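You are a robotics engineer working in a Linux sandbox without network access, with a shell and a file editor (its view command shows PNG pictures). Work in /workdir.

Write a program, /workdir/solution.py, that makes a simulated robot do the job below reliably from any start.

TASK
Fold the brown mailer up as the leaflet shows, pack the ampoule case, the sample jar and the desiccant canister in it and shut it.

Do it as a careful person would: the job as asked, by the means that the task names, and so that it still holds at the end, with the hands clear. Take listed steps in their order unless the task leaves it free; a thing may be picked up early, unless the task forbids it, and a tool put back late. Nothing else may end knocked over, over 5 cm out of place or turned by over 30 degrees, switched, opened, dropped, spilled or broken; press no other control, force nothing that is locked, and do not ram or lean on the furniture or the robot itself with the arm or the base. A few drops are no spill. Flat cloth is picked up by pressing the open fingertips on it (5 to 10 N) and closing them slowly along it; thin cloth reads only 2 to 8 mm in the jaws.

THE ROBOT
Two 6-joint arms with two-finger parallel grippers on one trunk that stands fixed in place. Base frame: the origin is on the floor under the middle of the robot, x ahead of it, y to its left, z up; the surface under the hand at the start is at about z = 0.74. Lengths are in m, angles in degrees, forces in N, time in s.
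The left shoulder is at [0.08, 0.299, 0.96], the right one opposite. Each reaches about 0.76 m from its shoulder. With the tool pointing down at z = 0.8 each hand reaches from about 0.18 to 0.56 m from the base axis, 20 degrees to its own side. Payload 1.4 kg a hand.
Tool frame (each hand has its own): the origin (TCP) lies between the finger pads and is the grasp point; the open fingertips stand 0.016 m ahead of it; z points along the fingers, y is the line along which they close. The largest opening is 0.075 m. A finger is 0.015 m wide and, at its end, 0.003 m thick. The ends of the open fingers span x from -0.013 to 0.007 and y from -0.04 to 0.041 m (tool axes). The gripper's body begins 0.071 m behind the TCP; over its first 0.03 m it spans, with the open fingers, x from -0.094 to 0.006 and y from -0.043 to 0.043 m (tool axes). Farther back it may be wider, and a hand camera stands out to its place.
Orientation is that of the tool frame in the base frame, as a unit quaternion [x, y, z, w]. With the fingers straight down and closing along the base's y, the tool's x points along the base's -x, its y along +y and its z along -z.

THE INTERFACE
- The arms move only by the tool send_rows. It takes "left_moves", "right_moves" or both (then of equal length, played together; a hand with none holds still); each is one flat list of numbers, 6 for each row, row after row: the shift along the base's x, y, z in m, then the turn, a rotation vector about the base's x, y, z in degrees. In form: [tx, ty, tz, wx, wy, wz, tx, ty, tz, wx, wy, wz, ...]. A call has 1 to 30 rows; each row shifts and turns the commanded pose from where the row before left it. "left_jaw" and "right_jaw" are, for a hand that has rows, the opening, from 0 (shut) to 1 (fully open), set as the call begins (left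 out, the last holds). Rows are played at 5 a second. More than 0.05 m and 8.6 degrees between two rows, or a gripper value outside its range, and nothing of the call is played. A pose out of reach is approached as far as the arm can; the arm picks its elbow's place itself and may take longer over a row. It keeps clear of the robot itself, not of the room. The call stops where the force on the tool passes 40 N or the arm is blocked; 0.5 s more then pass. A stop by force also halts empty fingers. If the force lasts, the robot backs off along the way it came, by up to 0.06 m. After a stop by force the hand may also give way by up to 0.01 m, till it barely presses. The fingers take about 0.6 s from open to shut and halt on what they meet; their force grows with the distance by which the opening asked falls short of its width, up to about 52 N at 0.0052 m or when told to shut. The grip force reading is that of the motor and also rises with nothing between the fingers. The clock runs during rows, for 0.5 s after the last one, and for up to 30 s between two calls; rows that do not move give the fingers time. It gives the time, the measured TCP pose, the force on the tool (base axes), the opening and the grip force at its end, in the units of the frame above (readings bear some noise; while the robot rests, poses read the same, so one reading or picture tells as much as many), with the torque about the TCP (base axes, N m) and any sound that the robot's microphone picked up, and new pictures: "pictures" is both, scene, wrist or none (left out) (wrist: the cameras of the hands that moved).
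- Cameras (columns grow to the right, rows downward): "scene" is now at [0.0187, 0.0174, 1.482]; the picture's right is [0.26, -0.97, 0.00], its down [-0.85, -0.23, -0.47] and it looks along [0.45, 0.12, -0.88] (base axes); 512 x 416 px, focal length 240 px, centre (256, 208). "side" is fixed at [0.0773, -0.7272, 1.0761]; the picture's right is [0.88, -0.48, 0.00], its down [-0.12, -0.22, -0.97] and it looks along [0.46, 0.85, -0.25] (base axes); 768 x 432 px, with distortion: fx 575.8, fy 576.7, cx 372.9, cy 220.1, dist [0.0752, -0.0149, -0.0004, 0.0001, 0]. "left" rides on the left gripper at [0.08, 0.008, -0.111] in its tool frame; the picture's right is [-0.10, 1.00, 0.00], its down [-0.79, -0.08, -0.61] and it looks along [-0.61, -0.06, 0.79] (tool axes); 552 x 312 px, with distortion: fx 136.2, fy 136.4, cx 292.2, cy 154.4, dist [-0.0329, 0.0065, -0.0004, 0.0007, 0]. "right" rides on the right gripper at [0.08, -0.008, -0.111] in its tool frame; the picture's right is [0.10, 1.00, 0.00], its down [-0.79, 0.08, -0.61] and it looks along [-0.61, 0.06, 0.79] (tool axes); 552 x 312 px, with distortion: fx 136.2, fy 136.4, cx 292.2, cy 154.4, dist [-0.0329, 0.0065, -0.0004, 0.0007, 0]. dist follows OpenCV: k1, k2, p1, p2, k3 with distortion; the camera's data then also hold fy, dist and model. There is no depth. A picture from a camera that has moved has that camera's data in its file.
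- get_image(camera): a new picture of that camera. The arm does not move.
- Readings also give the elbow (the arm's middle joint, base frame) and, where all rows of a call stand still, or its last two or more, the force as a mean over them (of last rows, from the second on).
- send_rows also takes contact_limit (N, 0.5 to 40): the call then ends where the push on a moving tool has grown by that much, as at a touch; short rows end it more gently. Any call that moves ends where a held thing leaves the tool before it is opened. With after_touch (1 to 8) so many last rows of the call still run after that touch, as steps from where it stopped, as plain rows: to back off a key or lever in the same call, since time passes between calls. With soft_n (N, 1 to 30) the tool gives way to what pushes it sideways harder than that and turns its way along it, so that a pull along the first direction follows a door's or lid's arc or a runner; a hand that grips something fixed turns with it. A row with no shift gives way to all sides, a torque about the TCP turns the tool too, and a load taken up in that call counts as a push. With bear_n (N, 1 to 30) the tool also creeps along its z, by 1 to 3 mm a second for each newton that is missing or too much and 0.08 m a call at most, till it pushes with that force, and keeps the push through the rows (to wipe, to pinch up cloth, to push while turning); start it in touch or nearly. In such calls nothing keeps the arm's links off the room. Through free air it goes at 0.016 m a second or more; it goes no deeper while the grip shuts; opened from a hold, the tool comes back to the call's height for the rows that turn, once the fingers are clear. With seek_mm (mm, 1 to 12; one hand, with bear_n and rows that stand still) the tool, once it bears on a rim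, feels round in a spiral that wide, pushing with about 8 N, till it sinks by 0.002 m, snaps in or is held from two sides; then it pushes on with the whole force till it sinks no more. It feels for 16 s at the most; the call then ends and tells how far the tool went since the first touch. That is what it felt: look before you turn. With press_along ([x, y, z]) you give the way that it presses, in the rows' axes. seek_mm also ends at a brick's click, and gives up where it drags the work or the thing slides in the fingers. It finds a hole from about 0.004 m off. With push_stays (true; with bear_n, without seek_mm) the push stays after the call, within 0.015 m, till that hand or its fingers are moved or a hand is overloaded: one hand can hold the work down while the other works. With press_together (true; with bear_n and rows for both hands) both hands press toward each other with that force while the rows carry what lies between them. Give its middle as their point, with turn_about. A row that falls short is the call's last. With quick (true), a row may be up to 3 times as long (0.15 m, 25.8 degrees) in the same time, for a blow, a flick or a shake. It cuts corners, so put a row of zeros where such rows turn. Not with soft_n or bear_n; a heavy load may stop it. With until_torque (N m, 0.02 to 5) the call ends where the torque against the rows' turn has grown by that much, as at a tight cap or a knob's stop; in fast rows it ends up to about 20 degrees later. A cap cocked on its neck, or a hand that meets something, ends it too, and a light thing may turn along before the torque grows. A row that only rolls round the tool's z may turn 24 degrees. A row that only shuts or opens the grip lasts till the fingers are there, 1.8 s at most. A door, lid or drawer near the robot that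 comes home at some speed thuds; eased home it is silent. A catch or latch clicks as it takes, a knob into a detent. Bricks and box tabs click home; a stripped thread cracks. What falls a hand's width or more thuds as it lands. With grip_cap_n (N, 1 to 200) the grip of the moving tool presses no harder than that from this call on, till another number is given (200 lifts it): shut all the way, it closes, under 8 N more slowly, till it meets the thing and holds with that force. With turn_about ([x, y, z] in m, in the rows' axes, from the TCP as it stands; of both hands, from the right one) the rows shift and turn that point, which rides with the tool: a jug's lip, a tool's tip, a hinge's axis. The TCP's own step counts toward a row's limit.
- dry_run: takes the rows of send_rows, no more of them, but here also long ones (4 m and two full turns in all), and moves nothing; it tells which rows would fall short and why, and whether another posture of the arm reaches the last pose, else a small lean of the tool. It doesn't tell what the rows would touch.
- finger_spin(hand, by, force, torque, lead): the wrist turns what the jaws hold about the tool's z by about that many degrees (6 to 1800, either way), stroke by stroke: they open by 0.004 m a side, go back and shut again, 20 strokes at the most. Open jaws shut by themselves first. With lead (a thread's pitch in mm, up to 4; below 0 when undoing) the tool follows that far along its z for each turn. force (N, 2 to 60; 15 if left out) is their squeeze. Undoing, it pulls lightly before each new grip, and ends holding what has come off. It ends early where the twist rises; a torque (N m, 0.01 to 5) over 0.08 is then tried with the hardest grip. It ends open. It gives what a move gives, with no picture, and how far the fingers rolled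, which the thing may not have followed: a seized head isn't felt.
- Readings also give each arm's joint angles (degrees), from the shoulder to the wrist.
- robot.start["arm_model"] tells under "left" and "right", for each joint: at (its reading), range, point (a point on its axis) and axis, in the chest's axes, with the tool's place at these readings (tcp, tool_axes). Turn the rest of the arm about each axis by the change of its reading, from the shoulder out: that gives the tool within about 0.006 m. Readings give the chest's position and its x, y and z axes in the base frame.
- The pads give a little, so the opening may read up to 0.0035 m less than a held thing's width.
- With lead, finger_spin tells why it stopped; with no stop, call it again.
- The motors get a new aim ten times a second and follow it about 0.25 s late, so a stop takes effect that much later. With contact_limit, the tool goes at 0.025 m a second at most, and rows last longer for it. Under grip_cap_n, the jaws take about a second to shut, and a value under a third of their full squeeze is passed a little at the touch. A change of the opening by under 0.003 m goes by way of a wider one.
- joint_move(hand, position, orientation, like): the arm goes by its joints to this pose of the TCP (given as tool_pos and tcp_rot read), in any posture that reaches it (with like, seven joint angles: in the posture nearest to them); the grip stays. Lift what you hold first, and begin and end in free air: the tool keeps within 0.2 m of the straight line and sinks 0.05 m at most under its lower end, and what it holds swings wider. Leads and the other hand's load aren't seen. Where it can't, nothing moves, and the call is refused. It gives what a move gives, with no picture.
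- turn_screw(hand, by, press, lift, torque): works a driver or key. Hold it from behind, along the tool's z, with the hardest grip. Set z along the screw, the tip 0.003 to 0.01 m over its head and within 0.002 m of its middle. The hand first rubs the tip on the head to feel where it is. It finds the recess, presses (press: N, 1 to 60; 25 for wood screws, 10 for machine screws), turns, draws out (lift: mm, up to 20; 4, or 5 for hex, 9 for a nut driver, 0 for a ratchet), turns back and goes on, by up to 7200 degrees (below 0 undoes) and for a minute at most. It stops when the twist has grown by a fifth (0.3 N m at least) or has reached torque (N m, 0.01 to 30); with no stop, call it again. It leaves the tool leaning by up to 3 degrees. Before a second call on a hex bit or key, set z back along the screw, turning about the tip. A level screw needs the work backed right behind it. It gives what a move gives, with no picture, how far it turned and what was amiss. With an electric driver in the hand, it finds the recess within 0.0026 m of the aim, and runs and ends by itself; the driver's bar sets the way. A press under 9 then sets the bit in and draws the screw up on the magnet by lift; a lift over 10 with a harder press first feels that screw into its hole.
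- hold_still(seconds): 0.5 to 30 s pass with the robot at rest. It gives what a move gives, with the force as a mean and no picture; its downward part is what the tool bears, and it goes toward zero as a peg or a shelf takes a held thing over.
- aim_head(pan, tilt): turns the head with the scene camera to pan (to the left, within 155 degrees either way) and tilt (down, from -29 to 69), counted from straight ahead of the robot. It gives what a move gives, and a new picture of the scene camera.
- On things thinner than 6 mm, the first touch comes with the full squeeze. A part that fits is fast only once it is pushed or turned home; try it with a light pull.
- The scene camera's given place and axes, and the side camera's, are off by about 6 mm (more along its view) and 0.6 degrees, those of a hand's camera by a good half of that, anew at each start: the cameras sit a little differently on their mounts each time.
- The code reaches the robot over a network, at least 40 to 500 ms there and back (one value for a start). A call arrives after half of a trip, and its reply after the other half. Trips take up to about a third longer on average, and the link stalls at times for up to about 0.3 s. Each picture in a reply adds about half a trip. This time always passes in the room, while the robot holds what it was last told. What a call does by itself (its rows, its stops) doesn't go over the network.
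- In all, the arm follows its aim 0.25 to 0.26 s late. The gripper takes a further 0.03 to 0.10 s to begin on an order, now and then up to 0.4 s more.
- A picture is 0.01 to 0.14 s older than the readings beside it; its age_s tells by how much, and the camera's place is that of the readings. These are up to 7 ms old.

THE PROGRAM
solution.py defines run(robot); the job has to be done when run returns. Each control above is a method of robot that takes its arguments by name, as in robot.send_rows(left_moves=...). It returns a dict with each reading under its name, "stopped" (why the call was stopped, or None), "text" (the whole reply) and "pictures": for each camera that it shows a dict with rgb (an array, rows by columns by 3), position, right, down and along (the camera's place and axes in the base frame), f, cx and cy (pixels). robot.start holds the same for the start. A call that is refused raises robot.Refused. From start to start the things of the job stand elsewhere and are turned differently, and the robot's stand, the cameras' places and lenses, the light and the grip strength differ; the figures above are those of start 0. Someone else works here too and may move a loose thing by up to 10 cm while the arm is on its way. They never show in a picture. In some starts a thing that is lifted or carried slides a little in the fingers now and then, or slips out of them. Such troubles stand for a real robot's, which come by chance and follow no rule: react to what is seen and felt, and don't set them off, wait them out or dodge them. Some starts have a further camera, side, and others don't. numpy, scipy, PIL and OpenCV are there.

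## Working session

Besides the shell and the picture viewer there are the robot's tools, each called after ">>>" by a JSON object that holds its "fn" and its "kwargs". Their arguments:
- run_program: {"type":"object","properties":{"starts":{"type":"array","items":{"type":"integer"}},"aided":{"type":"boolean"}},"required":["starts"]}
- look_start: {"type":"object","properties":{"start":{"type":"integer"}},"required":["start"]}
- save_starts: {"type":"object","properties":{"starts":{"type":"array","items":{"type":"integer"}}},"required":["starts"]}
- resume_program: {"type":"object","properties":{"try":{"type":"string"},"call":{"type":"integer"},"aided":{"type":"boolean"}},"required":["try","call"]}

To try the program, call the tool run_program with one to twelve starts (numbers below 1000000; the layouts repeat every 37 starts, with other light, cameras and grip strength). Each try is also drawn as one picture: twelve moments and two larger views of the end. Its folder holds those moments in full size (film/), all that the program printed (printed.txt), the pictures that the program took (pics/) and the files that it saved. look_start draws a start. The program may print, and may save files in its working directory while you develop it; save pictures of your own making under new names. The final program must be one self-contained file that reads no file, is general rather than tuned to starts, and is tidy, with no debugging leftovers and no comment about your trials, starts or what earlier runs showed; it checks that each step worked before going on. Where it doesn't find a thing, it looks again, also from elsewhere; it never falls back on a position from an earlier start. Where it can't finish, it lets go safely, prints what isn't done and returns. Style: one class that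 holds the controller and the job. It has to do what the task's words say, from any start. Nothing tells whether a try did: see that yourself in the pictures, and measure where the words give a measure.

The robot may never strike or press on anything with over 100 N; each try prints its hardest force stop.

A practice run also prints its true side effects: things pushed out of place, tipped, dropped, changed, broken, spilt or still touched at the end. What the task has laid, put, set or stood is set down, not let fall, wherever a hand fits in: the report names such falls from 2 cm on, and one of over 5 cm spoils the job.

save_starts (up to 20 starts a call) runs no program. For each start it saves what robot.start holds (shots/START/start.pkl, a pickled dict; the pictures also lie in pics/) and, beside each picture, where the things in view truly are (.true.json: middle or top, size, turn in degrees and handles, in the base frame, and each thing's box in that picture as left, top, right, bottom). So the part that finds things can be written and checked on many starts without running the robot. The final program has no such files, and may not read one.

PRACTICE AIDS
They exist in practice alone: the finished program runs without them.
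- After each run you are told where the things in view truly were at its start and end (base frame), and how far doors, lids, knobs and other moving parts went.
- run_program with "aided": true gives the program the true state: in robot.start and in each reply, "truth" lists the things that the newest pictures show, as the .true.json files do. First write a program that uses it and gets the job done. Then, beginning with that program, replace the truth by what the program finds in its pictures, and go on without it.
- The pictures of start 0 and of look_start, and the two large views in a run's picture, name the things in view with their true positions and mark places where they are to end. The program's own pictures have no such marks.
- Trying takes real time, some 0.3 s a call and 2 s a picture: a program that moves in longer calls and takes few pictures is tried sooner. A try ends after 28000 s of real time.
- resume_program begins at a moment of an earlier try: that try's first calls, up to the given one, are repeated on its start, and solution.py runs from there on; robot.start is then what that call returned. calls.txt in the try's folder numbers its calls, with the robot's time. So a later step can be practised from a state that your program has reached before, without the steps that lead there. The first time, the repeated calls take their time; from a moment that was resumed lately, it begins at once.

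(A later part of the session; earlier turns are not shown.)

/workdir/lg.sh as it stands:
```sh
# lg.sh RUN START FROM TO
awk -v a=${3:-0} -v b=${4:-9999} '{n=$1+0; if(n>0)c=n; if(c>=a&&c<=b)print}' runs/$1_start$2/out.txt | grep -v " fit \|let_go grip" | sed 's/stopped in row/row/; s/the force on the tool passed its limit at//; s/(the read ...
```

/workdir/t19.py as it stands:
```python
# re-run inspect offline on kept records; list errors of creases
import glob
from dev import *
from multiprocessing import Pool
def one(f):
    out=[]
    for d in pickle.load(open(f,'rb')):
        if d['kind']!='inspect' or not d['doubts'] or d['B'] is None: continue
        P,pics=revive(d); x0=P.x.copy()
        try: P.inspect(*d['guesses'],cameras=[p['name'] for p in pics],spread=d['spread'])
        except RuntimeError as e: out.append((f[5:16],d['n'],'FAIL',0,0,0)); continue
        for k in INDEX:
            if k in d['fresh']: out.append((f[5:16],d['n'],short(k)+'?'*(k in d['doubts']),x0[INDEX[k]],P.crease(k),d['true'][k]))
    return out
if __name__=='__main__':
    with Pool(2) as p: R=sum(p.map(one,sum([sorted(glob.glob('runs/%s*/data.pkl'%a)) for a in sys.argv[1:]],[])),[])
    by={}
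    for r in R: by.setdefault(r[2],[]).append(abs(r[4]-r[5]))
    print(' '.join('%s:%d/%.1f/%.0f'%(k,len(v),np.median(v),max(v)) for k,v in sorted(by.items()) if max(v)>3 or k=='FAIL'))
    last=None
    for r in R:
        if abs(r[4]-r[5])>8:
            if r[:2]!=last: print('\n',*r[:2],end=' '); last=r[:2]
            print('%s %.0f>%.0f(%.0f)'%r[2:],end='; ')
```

```bash
cd /workdir; for r in 066_start3 066_start0 066_start12 066_start23 064_start32 064_start0 064_start3 064_start12 064_start23; do echo $r; awk '/-- the back wall/{f=1} f&&/overfold/{n++} f&&n<3{print} /== stage 4/{exit}' runs/$r/out.txt | cut -c1-150 | head -9; done; git diff --no-index --stat e1.py e2.py >/dev/null 2>&1; grep -n "arc" e2.py | cut -c1-260
```

```text
066_start3
-- the back wall call 92 t=259 cpu=46
94 under_lid/press L 28,-21,4 e-2,1,1 F0,0,-16 
95 under_lid R 35,250,8 e5,0,0 F-1,0,1 
96 fold_back R 33,60,164 e3,2,-5 F0,0,2 back=17 lid=91 tuck=3
97 fold_back R 32,227,61 e2,-1,1 F0,2,1 back=4 lid=43 tuck=1
98 fold_back R 32,110,8 e2,12,-10 F1,-4,1 back=8 lid=54 M=379,80,178/0
99 overfold/bend R 32,105,26 e2,14,-12 F0,-9,4 back=27 lid=46
100 overfold/bend R 32,79,52 e2,-8,10 F-1,-4,4 back=62
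066_start0
-- the back wall call 70 t=209 cpu=46
72 under_lid/press L 30,-22,2 e0,0,-1 F0,0,-15 
73 under_lid R 33,250,6 e3,0,-2 F0,0,0 
74 fold_back R 30,56,167 e0,-2,-2 F0,1,1 back=32 lid=76 tuck=3
75 fold_back R 32,225,60 e2,-3,0 F1,3,1 back=11 lid=35 tuck=1
76 fold_back R 27,110,16 e-3,12,-2 F0,-6,-2 back=17 lid=42 M=387,120,-178/0
77 overfold/bend R 28,97,38 e-2,6,0 F0,-5,2 back=43 lid=36
78 overfold/bend R 27,71,55 e-3,-5,6 F0,-4,2 back=74 lid=32
066_start12
-- the back wall call 63 t=170 cpu=34
65 under_lid/press L 28,-20,4 e-2,2,0 F0,0,-15 
66 under_lid R 31,250,6 e1,0,-2 F0,1,1 
67 fold_back R 29,58,164 e-1,0,-4 F1,1,2 back=20 lid=89 tuck=3
68 fold_back R 32,229,57 e2,1,-3 F0,-1,0 back=6 lid=42 tuck=1
69 fold_back R 31,109,8 e1,11,-10 F0,-7,-1 back=10 lid=52 Rout=0 M=438,-46,160/0
70 overfold/bend R 31,100,30 e1,9,-8 F-1,-8,4 back=34 lid=42 Rout=1 M=438,-45,160/0
71 overfold/bend R 29,76,52 e-1,-6,6 F-1,-5,3 back=67
066_start23
-- the back wall call 79 t=226 cpu=39
81 STOP under_lid/press stopped in row 6 (left hand): the force on the tool passed its limit at 40 N (the readings are from after the stop); the comma
82 under_lid/press L 30,-22,4 e0,0,0 F0,0,-14 front=94 M=443,-20,168/0
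82 under_lid/press L 30,-22,4 e0,0,0 F0,0,-14 
83 under_lid R 29,250,6 e-1,0,-2 F0,0,0 
84 fold_back R 30,61,166 e0,3,-3 F0,-2,1 back=20 lid=87 tuck=3
85 fold_back R 30,228,58 e0,0,-2 F1,1,1 back=5 lid=41 tuck=1
86 fold_back R 32,110,9 e2,12,-9 F0,-6,0 back=9 lid=52 Rout=0 M=443,-19,168/0
87 overfold/bend R 31,101,32 e1,10,-6 F-1,-8,3 back=34 lid=44
064_start32
-- the back wall call 57 t=190 cpu=28
59 under_lid/press L 30,-20,5 e0,2,2 F0,0,-15 
60 under_lid R 31,250,4 e1,0,-4 F0,0,0 
61 fold_back R 28,53,196 e-2,2,-3 F0,-1,1 back=67 lid=31 tuck=3 M=403,100,-176/0
62 fold_back R 31,226,58 e1,-2,-2 F0,1,1 back=28 lid=14 tuck=1
63 fold_back R 27,98,19 e-3,0,1 F0,0,0 back=38 lid=16 M=403,101,-176/0
64 overfold/bend R 27,87,39 e-3,-4,1 F1,-1,3 back=50 lid=14
65 overfold/bend R 27,73,44 e-3,5,-8 F1,-4,2 back=67
064_start0
-- the back wall call 75 t=204 cpu=34
77 under_lid/press L 32,-23,2 e2,-1,-1 F0,0,-14 
78 under_lid R 32,250,4 e2,0,-4 F0,0,1 
79 fold_back R 29,53,197 e-1,2,-2 F0,-2,0 back=53 lid=49 tuck=4
80 fold_back R 24,243,74 e-6,15,14 F-2,-12,-9 back=0 lid=26 tuck=3 M=399,106,-176/0
81 STOP fold_back stopped in row 3 (left hand): the force on the tool passed its limit at 40 N (the readings are from after the stop); the commanded p
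81 fold_back R 23,238,29 e-7,140,11 F0,0,0 back=9 front=95 lid=16 Rbe=1 tuck=-2 M=393,140,-174/0
!! Setback with the back wall: stopped in row 3 (left hand): the force on the tool passed its limit at 40 N (the readings are from after the stop); th
82 let_go L 37,-48,3 e-1,2,0 F0,-1,0 R 22,238,31 e-1,0,2 F0,-1,-1 M=393,139,-174/0
064_start3
-- the back wall call 83 t=223 cpu=29
85 under_lid/press L 30,-20,5 e0,2,1 F0,0,-16 
86 under_lid R 34,249,7 e4,-1,-1 F0,1,1 
87 fold_back R 28,52,197 e-2,1,-2 F1,0,1 back=51 lid=52 tuck=4
88 fold_back R 32,227,65 e2,-1,5 F0,-1,-3 back=11 lid=23 tuck=1 M=384,83,178/0
89 STOP fold_back stopped in row 6 (left hand): the force on the tool passed its limit at 40 N (the readings are from after the stop); the commanded p
89 fold_back R 23,158,36 e-7,60,18 F0,0,0 back=10 front=95 Lfe=-42 Rfe=-42 M=384,113,180/0
!! Setback with the back wall: stopped in row 6 (left hand): the force on the tool passed its limit at 40 N (the readings are from after the stop); th
90 let_go L 34,-37,5 e0,0,0 F0,0,0 R 22,159,35 e-1,1,-1 F0,0,0 
064_start12
-- the back wall call 59 t=154 cpu=23
61 under_lid/press L 31,-20,4 e1,2,1 F0,0,-14 
62 under_lid R 33,250,6 e3,0,-2 F-1,0,0 
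63 fold_back R 29,52,197 e-1,1,-3 F0,-1,1 back=54 lid=49 tuck=4
64 fold_back R 25,245,61 e-5,17,1 F-1,-11,-5 back=0 lid=23 tuck=2 M=453,-19,169/0
65 STOP fold_back stopped in row 2 (left hand): the force on the tool passed its limit at 40 N (the readings are from after the stop); the commanded p
66 fold_back L 34,-35,3 e4,-13,0 F0,2,-15 back=9 front=95 lid=16 tuck=-2 M=456,6,171/0
67 STOP fold_back stopped in row 7 (left hand): the force on the tool passed its limit at 40 N (the readings are from after the stop); the commanded p
67 fold_back R 18,146,28 e-12,48,10 F0,0,0 lid=22 tuck=1 M=460,25,171/0
064_start23
-- the back wall call 93 t=246 cpu=34
95 under_lid/press L 30,-22,3 e0,0,0 F0,0,-15 
96 under_lid R 33,249,5 e3,-1,-3 F0,1,1 
97 fold_back R 29,52,196 e-1,0,-4 F1,0,1 back=56 lid=46 tuck=3
98 fold_back R 31,229,58 e1,1,-2 F0,-1,0 back=22 lid=21 tuck=1
99 fold_back R 31,99,15 e1,1,-3 F0,0,0 back=32 lid=26
100 overfold/bend R 31,89,36 e1,-2,-2 F0,-2,3 back=47 lid=22
101 overfold/bend R 31,75,45 e1,4,-5 F0,-4,2 back=66
34:between('p6.py',"            self.go('right', [around(hinge, a, 198, leaning(55), 4, 1)","        else:\n            self.fly({'left': self.at(*on_line(-22",'''            arc = ((8, 198), (20, 195), (35, 188), (50, 180), (65, 173), (80, 169), (90, 167))
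35:            self.go('right', [around(hinge, a, r, leaning(55), 4, 1) for a, r in arc], 40)
36:            self.go('right', [around(hinge, a, r, leaning(55), 4) for a, r in arc[:1:-1]] + [on_line(228, 60, 55)])
58:                self.search(pictures[0])
```

```bash
cd /workdir; W=170 sh lg.sh 066 16 0 60 | cut -c1-170 | head -60; cat t18.py
```

```text
== stage 0 call 0 t=0
1 survey/park L 329,293,321 e-1,1,1 F0,0,-1 g75 R 330,-291,321 e0,1,1 F0,0,-1 g75 M=558,219,33/0 cas=374,-132,9,-56/0 jar=386,519,12,-30/0 can=637,405,8,83/0
2 SEARCH 585,215,30
2 SEE 567,205,32 err 9,-14,-1 s:283/287/288 0.5s 
6 find case s0.95 372,-133,-57 err -2,-1,-1
6 find canister s0.97 637,398,36 err 0,-7
6 find jar s0.88 390,516,41 err 4,-3
6 SEE 559,214,33 err 1,-5,0 s:285/287/288 l:283/284/285 r:278/281/283 1.7s 
PLACES [444 180 180] [422  55 -90]
== stage 1 call 6 t=21
-- setting the ampoule case aside call 6 t=21 cpu=15
8 find case r0.90 371,-134,-57 err -3,-2,-1
9 take R -349,-187,42 e-2,1,-3 F-1,0,2 g58 
9 find case r0.85 370,-135,-57 err -4,-3,-1
10 take R -349,-187,6 e-1,1,-1 F0,0,1 g58 
11 take grip 29.4 cas=372,-133,9,-56/0
12 set_down/fly R -347,-356,31 e-2,-1,-1 F-1,1,1 g29 cas=459,-268,35,-176/0
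13 set_down R -348,-355,5 e-3,0,-2 F0,0,-2 g29 cas=457,-269,9,-176/0
14 set_down R -345,-357,8 e0,-2,1 F0,0,-1 g29 cas=461,-268,11,-176/0
15 set_down grip 46.4 cas=460,-268,9,-176/0
16 set_down R -352,-354,73 e-2,-1,-2 F0,0,1 g46 
17 find case s0.27 l0.70 r0.93 463,-273,4 err 3,-5,0
-- setting the desiccant canister aside call 17 t=58 cpu=20
19 find canister l1.07 641,403,6 err 4,-2
!! Setback with setting the desiccant canister aside: the desiccant canister is not where it was
20 let_go L 160,119,71 e-1,2,0 F1,0,0 g58 R -470,-298,322 e0,0,2 F0,0,-1 g46 
26 find canister s0.95 l1.11 r0.82 640,403,7 err 3,-2
-- setting the desiccant canister aside call 26 t=72 cpu=22
28 take/fly L 164,119,67 e-3,2,-8 F0,0,1 g58 
28 find canister l1.07 642,403,5 err 5,-2
!! Setback with setting the desiccant canister aside: the desiccant canister is not where it was
29 let_go L 166,119,73 e3,1,6 F1,-1,-2 g58 R -468,-299,314 e0,0,-3 F0,0,1 g46 
35 find canister s0.94 l1.11 r0.84 638,403,5 err 1,-2
-- setting the desiccant canister aside call 35 t=80 cpu=23
37 find canister l1.08 642,402,5 err 5,-3
!! Setback with setting the desiccant canister aside: the desiccant canister is not where it was
38 let_go L 160,120,66 e-2,2,-3 F0,0,1 g58 R -469,-298,316 e0,0,-1 F0,0,1 g46 
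44 find canister s0.95 l1.11 r0.84 639,402,4 err 2,-3
-- setting the desiccant canister aside call 44 t=90 cpu=25
46 find canister l1.08 643,401,4 err 6,-4
!! Setback with setting the desiccant canister aside: the desiccant canister is not where it was
47 let_go L 162,116,70 e-1,-1,2 F0,0,-1 g58 R -468,-298,317 e0,0,-2 F0,0,1 g46 
53 find canister s0.94 l1.10 r0.83 639,400,5 err 2,-5
!! Gave up: could not manage setting the desiccant canister aside. Not done: clearing the bench, laying out the blank, raising the front and back walls, turning the maile
54 let_go L 153,117,105 e-7,1,-13 F0,0,2 g58 R -467,-298,314 e1,0,-3 F0,0,1 g46 
57 let_go/release L 145,120,161 e-15,3,-2 F1,0,-1 g58 
END call 58 t=107 cpu=27 
from dev import *
D=pickle.load(open(sys.argv[1]+'/data.pkl','rb')); d=[d for d in D if d['kind']=='find' and d['n']==int(sys.argv[2])][0]
P,pics=revive(d); g=cells(P.x[BOX][:2],(90,120),0.75); ims=[]
for p in pics:
    t=P.from_above(p,g,21); im=np.nan_to_num(t,nan=-9); im=np.exp(im[...,2:]+np.dstack([-im[...,1],0*im[...,0],im[...,0]]))*170; ims.append(im.clip(0,255).astype(np.uint8)[::-1,::-1])
    for nm,uv in(('jar',(-34,14)),('floor',(10,25)),('floor2',(-60,-20)),('ring',(-34,42))):
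        c=np.round((apply(P.box(),(*uv,0))[:2]-g[0,0])/.75).astype(int); print(p['name'],nm,np.round(np.nanmedian(t[c[0]-8:c[0]+8,c[1]-8:c[1]+8].reshape(-1,3),0),2).tolist(),end=' ')
    print()
raw=np.hstack([cv2.resize(p['rgb'][...,::-1],(482,272)) for p in pics[1:]])[:,:963]
cv2.imwrite('v/a.png',np.vstack([np.hstack(ims),raw]))
```

```bash
cd /workdir; grep -n "find\|!!" runs/066_start23/out.txt | cut -c1-140; grep -h "find" runs/066_start{3,0,12,32}/out.txt | cut -c1-100
```

```text
14:6 find case s0.95 397,-283,37 err -5,2,-1
15:6 find canister s0.95 701,102,6 err -7,1
16:6 find jar s0.82 671,238,39 err -5,0
21:8 find case r0.95 399,-282,39 err -3,3,1
23:9 find case r0.90 398,-285,39 err -4,0,1
31:17 find case s0.84 l-0.30 r0.94 322,-448,-29 err 0,5,0
33:19 find canister l0.84 709,102,-24 err 1,1
35:20 find canister l0.82 717,104,-22 err 9,3
43:28 find canister s0.06 l0.85 r0.86 571,237,55 err -7,0
45:30 find jar l0.85 676,242,-7 err 0,4
47:31 find jar l0.80 679,242,-10 err 3,4
55:39 find jar s0.70 l0.85 r0.59 639,291,-3 err -2,2
319:332 find case r0.93 321,-448,-29 err -1,5,0
321:333 find case r0.93 319,-447,-29 err -3,6,0
330:342 find case s0.82 l0.69 r0.97 462,-67,-1 err 2,3,-1
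332:344 find canister l1.13 581,238,-10 err 3,1
333:!! Setback with packing the desiccant canister: the desiccant canister is not where it was
337:351 find canister s0.93 l1.12 r0.89 580,241,-10 err 2,4
339:353 find canister l1.10 580,241,-10 err 2,4
341:354 find canister l1.09 578,242,-9 err 0,5
349:362 find canister s0.86 l1.11 r0.91 526,194,-15 err -1,4
351:364 find canister l1.14 526,195,-17 err -1,5
353:365 find canister l1.13 527,195,-16 err 0,5
362:374 find canister s-0.07 l1.14 r0.63 437,-21,79 err 3,6
364:376 find jar l0.85 640,292,-3 err -1,3
366:377 find jar l0.83 643,293,32 err 2,4
374:385 find jar s0.61 l0.90 r0.82 525,193,-16 err -2,4
376:387 find jar l0.95 526,195,-16 err -1,6
378:388 find jar l0.91 528,195,0 err 1,6
387:397 find jar s0.08 l0.91 r0.75 474,10,-4 err 1,6
436:!! The mailer is folded, packed and shut.
6 find case s0.96 345,-258,33 err -13,1,-1
6 find canister s0.65 362,153,18 err -9,-1
6 find jar s0.94 467,339,45 err -9,-3
7 find canister s0.79 l0.85 r-0.12 361,154,67 err -10,0
9 find case r0.95 345,-259,33 err -13,0,-1
10 find case r0.89 342,-263,34 err -16,-4,0
18 find case s0.82 l-0.04 r0.95 321,-370,-15 err -13,1,0
20 find canister l1.12 361,154,-26 err -10,0
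21 find canister l0.86 359,155,-27 err -12,1
29 find canister s0.93 l1.15 r0.61 337,338,6 err -11,-1
281 find case r0.95 319,-371,-15 err -15,0,0
282 find case r0.93 319,-371,-15 err -15,0,0
291 find case s-0.04 l0.93 r0.95 443,16,0 err -9,2,-1
293 find canister l1.14 334,339,8 err -14,0
294 find canister l0.95 331,340,16 err -17,1
303 find canister s0.93 l1.17 r1.08 426,64,-1 err -8,2
305 find jar l0.95 462,345,-42 err -14,3
306 find jar l0.83 461,346,-42 err -15,4
315 find jar s0.70 l0.93 r0.76 457,96,-5 err -9,2
6 find case s0.95 337,-204,-80 err 0,0,2
6 find canister s0.89 508,335,31 err 0,-1
6 find jar s0.92 332,353,15 err 2,1
8 find case r0.97 337,-203,-81 err 0,1,1
9 find case r0.96 338,-206,-82 err 1,-2,0
17 find case s0.82 l-0.08 r0.95 317,-337,-8 err 0,6,0
254 find case r0.95 319,-337,-8 err 2,6,0
255 find case r0.94 318,-335,-8 err 1,8,0
264 find case s0.25 l0.85 r0.96 440,12,-3 err 9,2,0
266 find canister l1.14 512,340,0 err 4,4
267 find canister l1.06 510,340,2 err 2,4
276 find canister s0.81 l1.17 r1.01 420,64,-48 err 8,4
278 find jar l0.94 331,358,-34 err 1,6
279 find jar l0.84 330,358,-33 err 0,6
288 find jar s0.62 l0.90 r0.66 459,88,4 err 7,3
6 find case s0.95 298,-309,-52 err -3,5,1
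6 find canister s0.89 638,75,6 err -7,4
6 find jar s0.87 584,233,10 err -4,4
8 find case r0.92 297,-311,-53 err -4,3,0
9 find case r0.90 296,-309,-53 err -5,5,0
17 find case s0.82 l-0.03 r0.95 322,-480,-34 err -1,5,0
19 find canister l1.01 643,77,-25 err -2,6
20 find canister l0.97 644,80,-26 err -1,9
28 find canister s-0.12 l0.99 r0.77 626,178,16 err -1,6
6 find case s0.55 NOT
6 find canister s0.87 408,342,40 err -9,-3
6 find jar s0.75 516,398,50 err -10,-4
7 find case s0.03 l-0.21 r0.90 431,-334,-34 err -8,0,0
```

```bash
cd /workdir; n=$(grep -m1 "locking the right" runs/066_start12/out.txt | sed 's/.*call \([0-9]*\).*/\1/'); W=150 sh lg.sh 066 12 $n $((n+62)) | grep -v "hold_floor\|leave_floor"
```

```text
201 close_sides/stand_by L -171,-16,126 e-2,-1,-4 F0,0,1 g24 R 179,17,128 e-1,2,-2 F0,0,0 back=91
201 SEE 457,-37,-91 err -4,7,-1 Lout=26(26) front=90(90) back=90(91) s:291/302/325 l:152/160/305 r:230/233/352 1.8s 
-- locking the right side call 201 t=484 cpu=58
206 roll_side R 97,2,98 e-3,2,1 F0,0,0 Rbe=89 Rfe=89 Rinn=5 Rout=86 Rrim=6
207 roll_side R 99,3,95 e-6,3,5 F0,0,0 g19 Rbe=90 Rfe=90 Rinn=6 Rout=90 Rrim=7
208 roll_side R 107,2,85 e-4,2,0 F0,0,1 g38 Rrim=6
209 roll_side R 112,1,81 e-4,1,0 F0,0,0 g56 Rrim=8
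210 roll_side R 70,-1,46 e1,-1,-2 F-2,0,-3 g56 Rinn=10 Rrim=87
211 roll_side R 72,2,28 e1,2,1 F-1,1,-4 g50 Rinn=25 Rrim=99
212 roll_side R 78,2,22 e1,2,2 F-1,1,-4 g36 Rinn=45
213 squeeze_side R 82,1,9 e0,1,-1 F0,0,-2 g39 Rinn=53
214 squeeze_side grip 9.2 Rinn=111 Rrim=69 M=462,-44,-90/0
215 squeeze_side R 93,0,6 e3,0,2 F4,1,-20 g9 
216 squeeze_side R 91,0,7 e1,0,1 F-1,1,-2 g9 
217 squeeze_side grip 29.4 Rbe=89 Rfe=89 Rinn=92 Rout=88 Rrim=70
218 roll_side/release R 85,-2,74 e-5,-2,-3 F1,1,0 g29 Rfe=88 Rinn=63 Rout=52 Rrim=55
221 lock_side/press R 87,-2,60 e-3,-2,-3 F1,0,-22 Rfe=87 Rinn=64 Rout=51 Rrim=56 M=462,-44,-91/0
222 lock_side/release R 88,0,90 e-2,0,-3 F0,0,0 Rinn=63
223 look_at_side/stand_by L -172,-9,127 e-2,0,-3 F0,0,1 R 172,-6,127 e1,-1,-3 F0,0,0 Lout=25
223 SEE 458,-38,-91 err -4,6,0 Rout=50(51) Rrim=60(56) Rinn=55(63) front=90(90) back=90(90) s:305/312/330 l:255/258/357 r:209/218/330 4.3s 
-- locking the right side call 223 t=531 cpu=64
228 roll_side R 67,3,60 e2,3,0 F-3,0,1 g75 Rbe=90 Rfe=90 Rout=90 Rrim=55
229 roll_side R 72,-1,40 e4,-1,-7 F-2,0,-1 g56 Rfe=89 Rout=85
230 roll_side R 73,-2,25 e2,-2,-3 F-1,1,-2 g50 Rinn=78 Rout=84
231 roll_side R 78,-4,15 e2,-4,-4 F0,0,-1 g37 Rbe=89 Rinn=86 Rout=87 Rrim=64
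232 squeeze_side R 83,-5,4 e1,-5,-6 F0,0,-1 g36 Rout=88 Rrim=67
233 squeeze_side grip 8.7 Rbe=90 Rfe=90 Rinn=112 Rout=90 Rrim=68
234 squeeze_side R 92,-5,4 e3,-5,0 F5,1,-20 g9 Rinn=111 Rrim=69
235 squeeze_side R 92,-5,5 e2,-5,1 F-1,2,-2 g9 M=462,-45,-91/0
236 squeeze_side grip 29.7 Rfe=89 Rinn=93 Rout=88
237 roll_side/release R 85,-2,70 e-4,-2,-4 F1,0,1 g30 Rbe=89 Rfe=88 Rinn=64 Rout=54 Rrim=54 M=462,-44,-91/0
240 lock_side/press R 87,-1,60 e-3,-1,-3 F1,0,-22 Rinn=65 Rout=51 Rrim=55
241 lock_side/release R 91,1,91 e1,1,-2 F-1,0,-1 Rfe=87
242 SEE 459,-38,-91 err -3,7,0 Rout=50(51) Rrim=59(55) Rinn=55(65) front=90(90) back=89(89) s:303/311/330 l:252/255/357 r:211/215/329 4.4s 
-- locking the right side call 242 t=574 cpu=69
247 roll_side R 67,3,58 e2,3,-3 F-3,0,1 g75 Rbe=90 Rfe=90 Rinn=64 Rout=90 Rrim=54
248 roll_side R 71,0,39 e3,0,-8 F-2,-1,0 g56 Rfe=89 Rout=86
249 roll_side R 72,-3,23 e1,-3,-5 F-1,0,-1 g50 Rbe=89 Rinn=79 Rout=83 Rrim=53
250 STOP roll_side row 2 (right hand): the held thing left the tool
251 roll_side L -38,1,4 e4,1,-2 F-1,-1,-13 Rinn=90 Rout=87 Rrim=60
252 roll_side R 79,-4,12 e3,-4,-7 F1,0,1 g37 Rinn=89 Rrim=62
252 roll_side R 79,-4,12 e3,-4,-7 F1,0,1 g37 
253 squeeze_side R 90,-7,4 e9,-7,-6 F-1,0,0 g36 Rbe=90 Rinn=92 Rout=89 Rrim=71
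254 squeeze_side grip 8.5 Rfe=90 Rinn=110 Rout=90 Rrim=70 M=463,-45,-91/0
255 squeeze_side R 93,-7,3 e3,-7,-1 F5,1,-19 g8 Rinn=111
256 squeeze_side R 92,-7,5 e3,-7,1 F-1,2,-2 g9 
257 squeeze_side grip 29.4 Rinn=109 Rrim=69
261 lock_side/press R 87,0,62 e-3,0,-1 F1,-1,-21 Rinn=108 Rrim=70
262 lock_side/release R 90,-2,90 e0,-2,-3 F0,0,1 Rinn=109
263 look_at_side/stand_by L -176,-17,119 e-6,-6,-11 F0,-2,6 R 172,-9,127 e0,-1,-3 F0,0,1 
```

```bash
cd /workdir; for s in 3 0 23; do echo start $s; grep "locking\|squeeze_side\|lock_side\|heard" runs/066_start$s/out.txt | cut -c1-130; done
```

```text
start 3
-- locking the right side call 216 t=558 cpu=68
228 squeeze_side R 78,-2,11 e-3,-2,1 F1,0,-1 g36 Rinn=53
229 squeeze_side grip 8.9 Rinn=110 Rrim=70
230    heard: click, click
230 squeeze_side R 90,-4,3 e0,-4,-1 F6,0,-18 g9 Rinn=96 Rrim=84 M=448,54,-90/0
231 squeeze_side R 89,-4,4 e-1,-4,1 F0,1,0 g9 
232 squeeze_side grip 30.1 Rinn=95
236 lock_side/press R 87,-4,60 e-3,-4,-3 F1,0,-21 
237 lock_side/release R 93,-8,86 e3,-8,-7 F1,0,3 M=449,54,-90/0
-- locking the left side call 238 t=608 cpu=72
250 squeeze_side L -80,-4,4 e2,-4,-6 F-1,0,0 g36 Linn=56
251 squeeze_side grip 14.8 Linn=104 Lrim=70
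252 squeeze_side L -89,-5,2 e1,-5,-2 F-6,1,-19 g11 Linn=108
253 squeeze_side L -88,-4,5 e2,-4,2 F0,2,-3 g11 M=449,55,-90/0
254 squeeze_side grip 30.1 
258 lock_side/press L -89,-2,59 e1,-2,-4 F-1,-1,-21 Linn=107
259 lock_side/release L -91,-2,88 e-1,-2,-5 F0,0,1 Linn=108
-- locking the left side call 260 t=659 cpu=77
269 squeeze_side L -81,-4,4 e1,-4,-6 F-1,0,0 g36 Linn=87 Lrim=68
270 squeeze_side grip 8.9 Lbe=90 Lfe=90 Linn=108 Lout=90 Lrim=72
271 squeeze_side L -90,-5,3 e0,-5,-1 F-5,1,-19 g9 Linn=105 Lrim=75
272 squeeze_side L -90,-3,5 e0,-3,2 F0,2,-3 g9 
273 squeeze_side grip 30.1 Linn=103 Lrim=76
277    heard: click, click
277 lock_side/press L -87,0,61 e3,0,-2 F-1,-1,-21 Linn=98 Lrim=81
278 lock_side/release L -91,-1,87 e-1,-1,-6 F0,0,2 M=450,55,-90/0
start 0
-- locking the right side call 208 t=527 cpu=71
220 squeeze_side R 79,1,15 e-3,1,5 F1,0,-2 g35 Rinn=51
221 squeeze_side grip 8.8 Rinn=110 Rrim=70
222    heard: click, click
222 squeeze_side R 93,1,11 e3,1,7 F4,0,-20 g9 Rinn=99 Rrim=81
223 squeeze_side R 90,0,7 e1,0,-4 F0,-1,2 g9 Rrim=82
224 squeeze_side grip 29.9 Rinn=98 Rrim=81
228 lock_side/press R 91,-1,65 e1,-1,2 F0,0,-23 
-- locking the left side call 230 t=572 cpu=76
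242 squeeze_side L -81,-3,7 e0,-3,-3 F0,0,-1 g36 Linn=56
243 squeeze_side grip 8.9 Linn=104 Lrim=76 M=431,50,-93/0
244 squeeze_side L -93,-3,4 e-3,-3,0 F-5,0,-19 g9 Linn=102 Lrim=79
245 squeeze_side L -90,-3,5 e0,-3,1 F0,1,-1 g9 Linn=101
246 squeeze_side grip 29.4 Linn=100 Lrim=80
250    heard: click, click
250 lock_side/press L -90,1,59 e0,1,-4 F0,-1,-21 Linn=98 Lrim=81
start 23
-- locking the right side call 210 t=546 cpu=62
222 squeeze_side R 84,-1,10 e2,-1,0 F0,0,-2 g36 Rfe=89 Rinn=58 Rout=89
223 squeeze_side grip 9.0 Rfe=90 Rinn=110 Rout=90 Rrim=70
224 squeeze_side R 92,-1,9 e2,-1,5 F5,1,-20 g8 Rrim=71
225 squeeze_side R 90,-2,9 e1,-2,0 F0,0,-1 g8 Rinn=109
226 squeeze_side grip 29.5 Rrim=69
230 lock_side/press R 88,-2,63 e-2,-2,0 F0,0,-22 Rinn=108
231 lock_side/release R 91,-1,89 e1,-1,-4 F0,0,1 Rinn=109
-- locking the right side call 232 t=597 cpu=67
241 squeeze_side R 84,-5,4 e2,-5,-6 F0,0,0 g34 Rinn=88 Rout=88 Rrim=70
242 squeeze_side grip 8.6 Rbe=90 Rfe=90 Rinn=107 Rout=90 Rrim=73
243 squeeze_side R 91,-6,4 e2,-6,0 F5,0,-19 g9 
244 squeeze_side R 90,-6,4 e0,-6,0 F0,1,-1 g9 M=455,-37,-91/0
245 squeeze_side grip 29.6 Rinn=104 Rrim=75
249    heard: click, click
249 lock_side/press R 88,-2,62 e-2,-2,-1 F0,0,-22 Rinn=99 Rrim=81
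-- locking the left side call 251 t=645 cpu=71
263 squeeze_side L -82,0,7 e0,0,-3 F-1,-1,1 g36 Linn=56 Lrim=98
264 squeeze_side grip 8.6 Linn=110 Lrim=71
265 squeeze_side L -93,-1,5 e-3,-1,1 F-5,0,-18 g9 Linn=109
266 squeeze_side L -90,-1,6 e0,-1,1 F0,0,0 g9 
267 squeeze_side grip 29.4 Lrim=70
271 lock_side/press L -89,0,63 e1,0,0 F0,0,-22 Linn=108
-- locking the left side call 273 t=698 cpu=75
282 squeeze_side L -82,-3,6 e0,-3,-4 F0,0,-1 g36 Lbe=90 Lfe=90 Linn=85 Lout=88
283 squeeze_side grip 8.4 Linn=111 Lout=90 Lrim=69 M=456,-37,-91/0
284 squeeze_side L -93,-4,4 e-4,-4,0 F-5,1,-20 g8 
285 squeeze_side L -91,-5,4 e-1,-5,0 F1,1,-1 g8 
286 squeeze_side grip 29.6 Linn=95 Lout=89 Lrim=70
290 lock_side/press L -96,-4,60 e-6,-4,-2 F0,-1,-21 Linn=65 Lout=51 Lrim=56 M=456,-36,-90/5
291 lock_side/release L -92,-4,90 e-2,-4,-3 F0,0,1 M=456,-37,-90/0
-- locking the left side call 292 t=745 cpu=79
301 squeeze_side L -83,-4,7 e-1,-4,-3 F0,0,-1 g36 Linn=87 Lout=88 Lrim=67
302 squeeze_side grip 8.8 Lbe=90 Lfe=90 Linn=111 Lout=90 Lrim=69
303 squeeze_side L -94,-5,4 e-4,-5,0 F-5,0,-19 g9 Linn=110 Lrim=70
304 squeeze_side L -91,-6,4 e-1,-6,1 F0,1,-1 g9 
305 squeeze_side grip 29.8 Linn=109 Lrim=69
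309 lock_side/press L -88,-2,63 e2,-2,0 F-1,0,-22 Lrim=70
-- locking the left side call 311 t=794 cpu=83
320 squeeze_side L -82,-4,8 e0,-4,-2 F0,0,-2 g37 Linn=86 Lout=88 Lrim=67
321 squeeze_side grip 8.6 Linn=111 Lout=90 Lrim=69
322 squeeze_side L -93,-7,3 e-3,-7,-1 F-5,0,-18 g9 Linn=106 Lrim=74 M=456,-36,-91/0
323 squeeze_side L -90,-7,4 e-1,-7,1 F0,1,0 g9 
324 squeeze_side grip 30.4 Linn=104 Lrim=75
328    heard: click, click
328 lock_side/press L -93,-2,61 e-3,-2,-2 F0,-1,-21 Linn=99 Lrim=80 M=457,-35,-91/2
329 lock_side/release L -91,-2,89 e-1,-2,-4 F0,0,1 M=457,-36,-91/0
```

```bash
cd /workdir; cat > t23.py <<'E'
import pickle,sys,numpy as np
for a in sys.argv[1:]:
    run,h,lo,hi=a.split(':'); L=pickle.load(open('runs/'+run+'/log.pkl','rb')); print(a)
    for n,name,k,r in L:
        if int(lo)<=n<=int(hi) and name=='send_rows':
            print(n,'t%.1f'%r['time'],'cap',k.get('grip_cap_n'),'gap %.1f'%(r[h+'_finger_gap']*1e3),'ff',r[h+'_finger_force'],'z %.1f'%(r[h+'_tool_pos'][2]*1e3-756),'F',r[h+'_force'],'T',r[h+'_wrist_torque'],r.get('heard') or '')
E
python3 t23.py 066_start23:right:222:226 066_start12:right:213:217 066_start3:right:228:232 066_start0:right:220:224 066_start0:left:242:246 066_start23:left:263:267
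```

```text
066_start23:right:222:226
222 t573.0 cap None gap 36.4 ff 0.5 z 10.7 F [0.5, 0.7, 3.6] T [-0.01, 0.06, -0.02] 
223 t575.8 cap 26 gap 9.0 ff 33.2 z 9.5 F [-2.4, -1.2, 6.9] T [0.15, -0.02, -0.11] 
224 t578.4 cap 9 gap 8.5 ff 32.4 z 4.3 F [0.6, 4.7, 24.9] T [-0.04, -0.06, -0.05] 
225 t580.0 cap None gap 8.5 ff 31.8 z 10.3 F [1.2, -0.9, -0.1] T [0.01, -0.3, 0.01] 
226 t581.6 cap 200 gap 29.5 ff 0.1 z 10.4 F [0.6, -0.8, -1.0] T [-0.05, 0.03, 0.01] 
066_start12:right:213:217
213 t508.9 cap None gap 39.2 ff 0.4 z 10.4 F [2.6, 2.3, 1.4] T [-0.06, 0.03, -0.08] 
214 t511.8 cap 26 gap 9.2 ff 19.1 z 8.4 F [-0.4, -1.7, 3.6] T [0.17, -0.07, -0.07] 
215 t514.2 cap 9 gap 8.6 ff 36.6 z 2.4 F [1.4, 5.1, 23.5] T [0.07, -0.01, -0.03] 
216 t515.7 cap None gap 8.6 ff 36.5 z 9.1 F [-3.4, -1.9, -0.2] T [0.11, -0.36, 0.02] 
217 t517.1 cap 200 gap 29.4 ff 0.3 z 9.6 F [1.9, 0.9, -0.2] T [-0.07, 0.05, 0.0] 
066_start3:right:228:232
228 t584.7 cap None gap 35.8 ff 0.7 z 13.7 F [-0.2, 1.5, 2.4] T [0.03, 0.04, -0.03] 
229 t587.6 cap 26 gap 8.9 ff 24.7 z 12.8 F [0.4, -0.1, 4.6] T [0.09, 0.06, 0.03] 
230 t590.1 cap 9 gap 9.1 ff 10.0 z 0.1 F [-2.0, 3.6, 23.4] T [0.0, -0.04, 0.0] click, click
231 t591.7 cap None gap 9.1 ff 9.7 z 7.6 F [-0.5, -2.3, 0.6] T [0.1, -0.11, 0.07] 
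232 t593.2 cap 200 gap 30.1 ff 0.0 z 9.3 F [0.8, 0.3, -0.4] T [-0.06, 0.03, 0.05] 
066_start0:right:220:224
220 t550.7 cap None gap 35.3 ff 0.2 z 12.5 F [1.4, 1.1, 2.4] T [0.02, 0.05, 0.02] 
221 t553.3 cap 26 gap 8.8 ff 23.0 z 10.5 F [1.5, -0.4, 3.7] T [0.0, -0.08, -0.08] 
222 t555.7 cap 9 gap 9.3 ff 24.0 z 3.4 F [-3.4, 3.5, 26.0] T [0.1, -0.33, -0.08] click, click
223 t557.2 cap None gap 9.0 ff 22.0 z 6.1 F [-0.2, -0.5, -3.2] T [-0.03, -0.19, 0.02] 
224 t558.6 cap 200 gap 29.9 ff 0.0 z 7.9 F [0.5, 0.9, -2.1] T [-0.08, -0.02, 0.02] 
066_start0:left:242:246
242 t598.1 cap None gap 35.7 ff 0.7 z 7.7 F [0.3, -1.6, 1.9] T [0.0, 0.03, 0.06] 
243 t602.1 cap 26 gap 8.9 ff 29.9 z 5.5 F [-0.9, 2.0, 2.7] T [-0.11, -0.08, 0.03] 
244 t604.5 cap 9 gap 8.9 ff 29.6 z 0.2 F [-2.3, -5.4, 23.6] T [0.08, -0.18, 0.07] 
245 t605.9 cap None gap 8.9 ff 30.2 z 5.9 F [-1.0, 0.9, 1.8] T [0.0, -0.23, 0.04] 
246 t607.3 cap 200 gap 29.4 ff 0.0 z 6.3 F [2.0, -1.7, -0.6] T [0.08, 0.03, -0.05] 
066_start23:left:263:267
263 t673.6 cap None gap 36.3 ff 1.2 z 8.4 F [2.1, -2.0, 1.3] T [0.01, 0.06, 0.03] 
264 t676.6 cap 26 gap 8.6 ff 31.9 z 7.3 F [2.5, -1.6, 4.0] T [0.02, 0.06, 0.06] 
265 t679.3 cap 9 gap 8.6 ff 32.0 z 0.9 F [1.3, -6.0, 21.8] T [0.11, -0.13, 0.09] 
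266 t680.9 cap None gap 8.6 ff 31.8 z 8.0 F [-4.0, 2.0, 0.6] T [-0.03, -0.42, 0.0] 
267 t682.5 cap 200 gap 29.4 ff 0.0 z 8.8 F [-1.9, 1.1, -0.4] T [0.06, 0.02, 0.0] 
```

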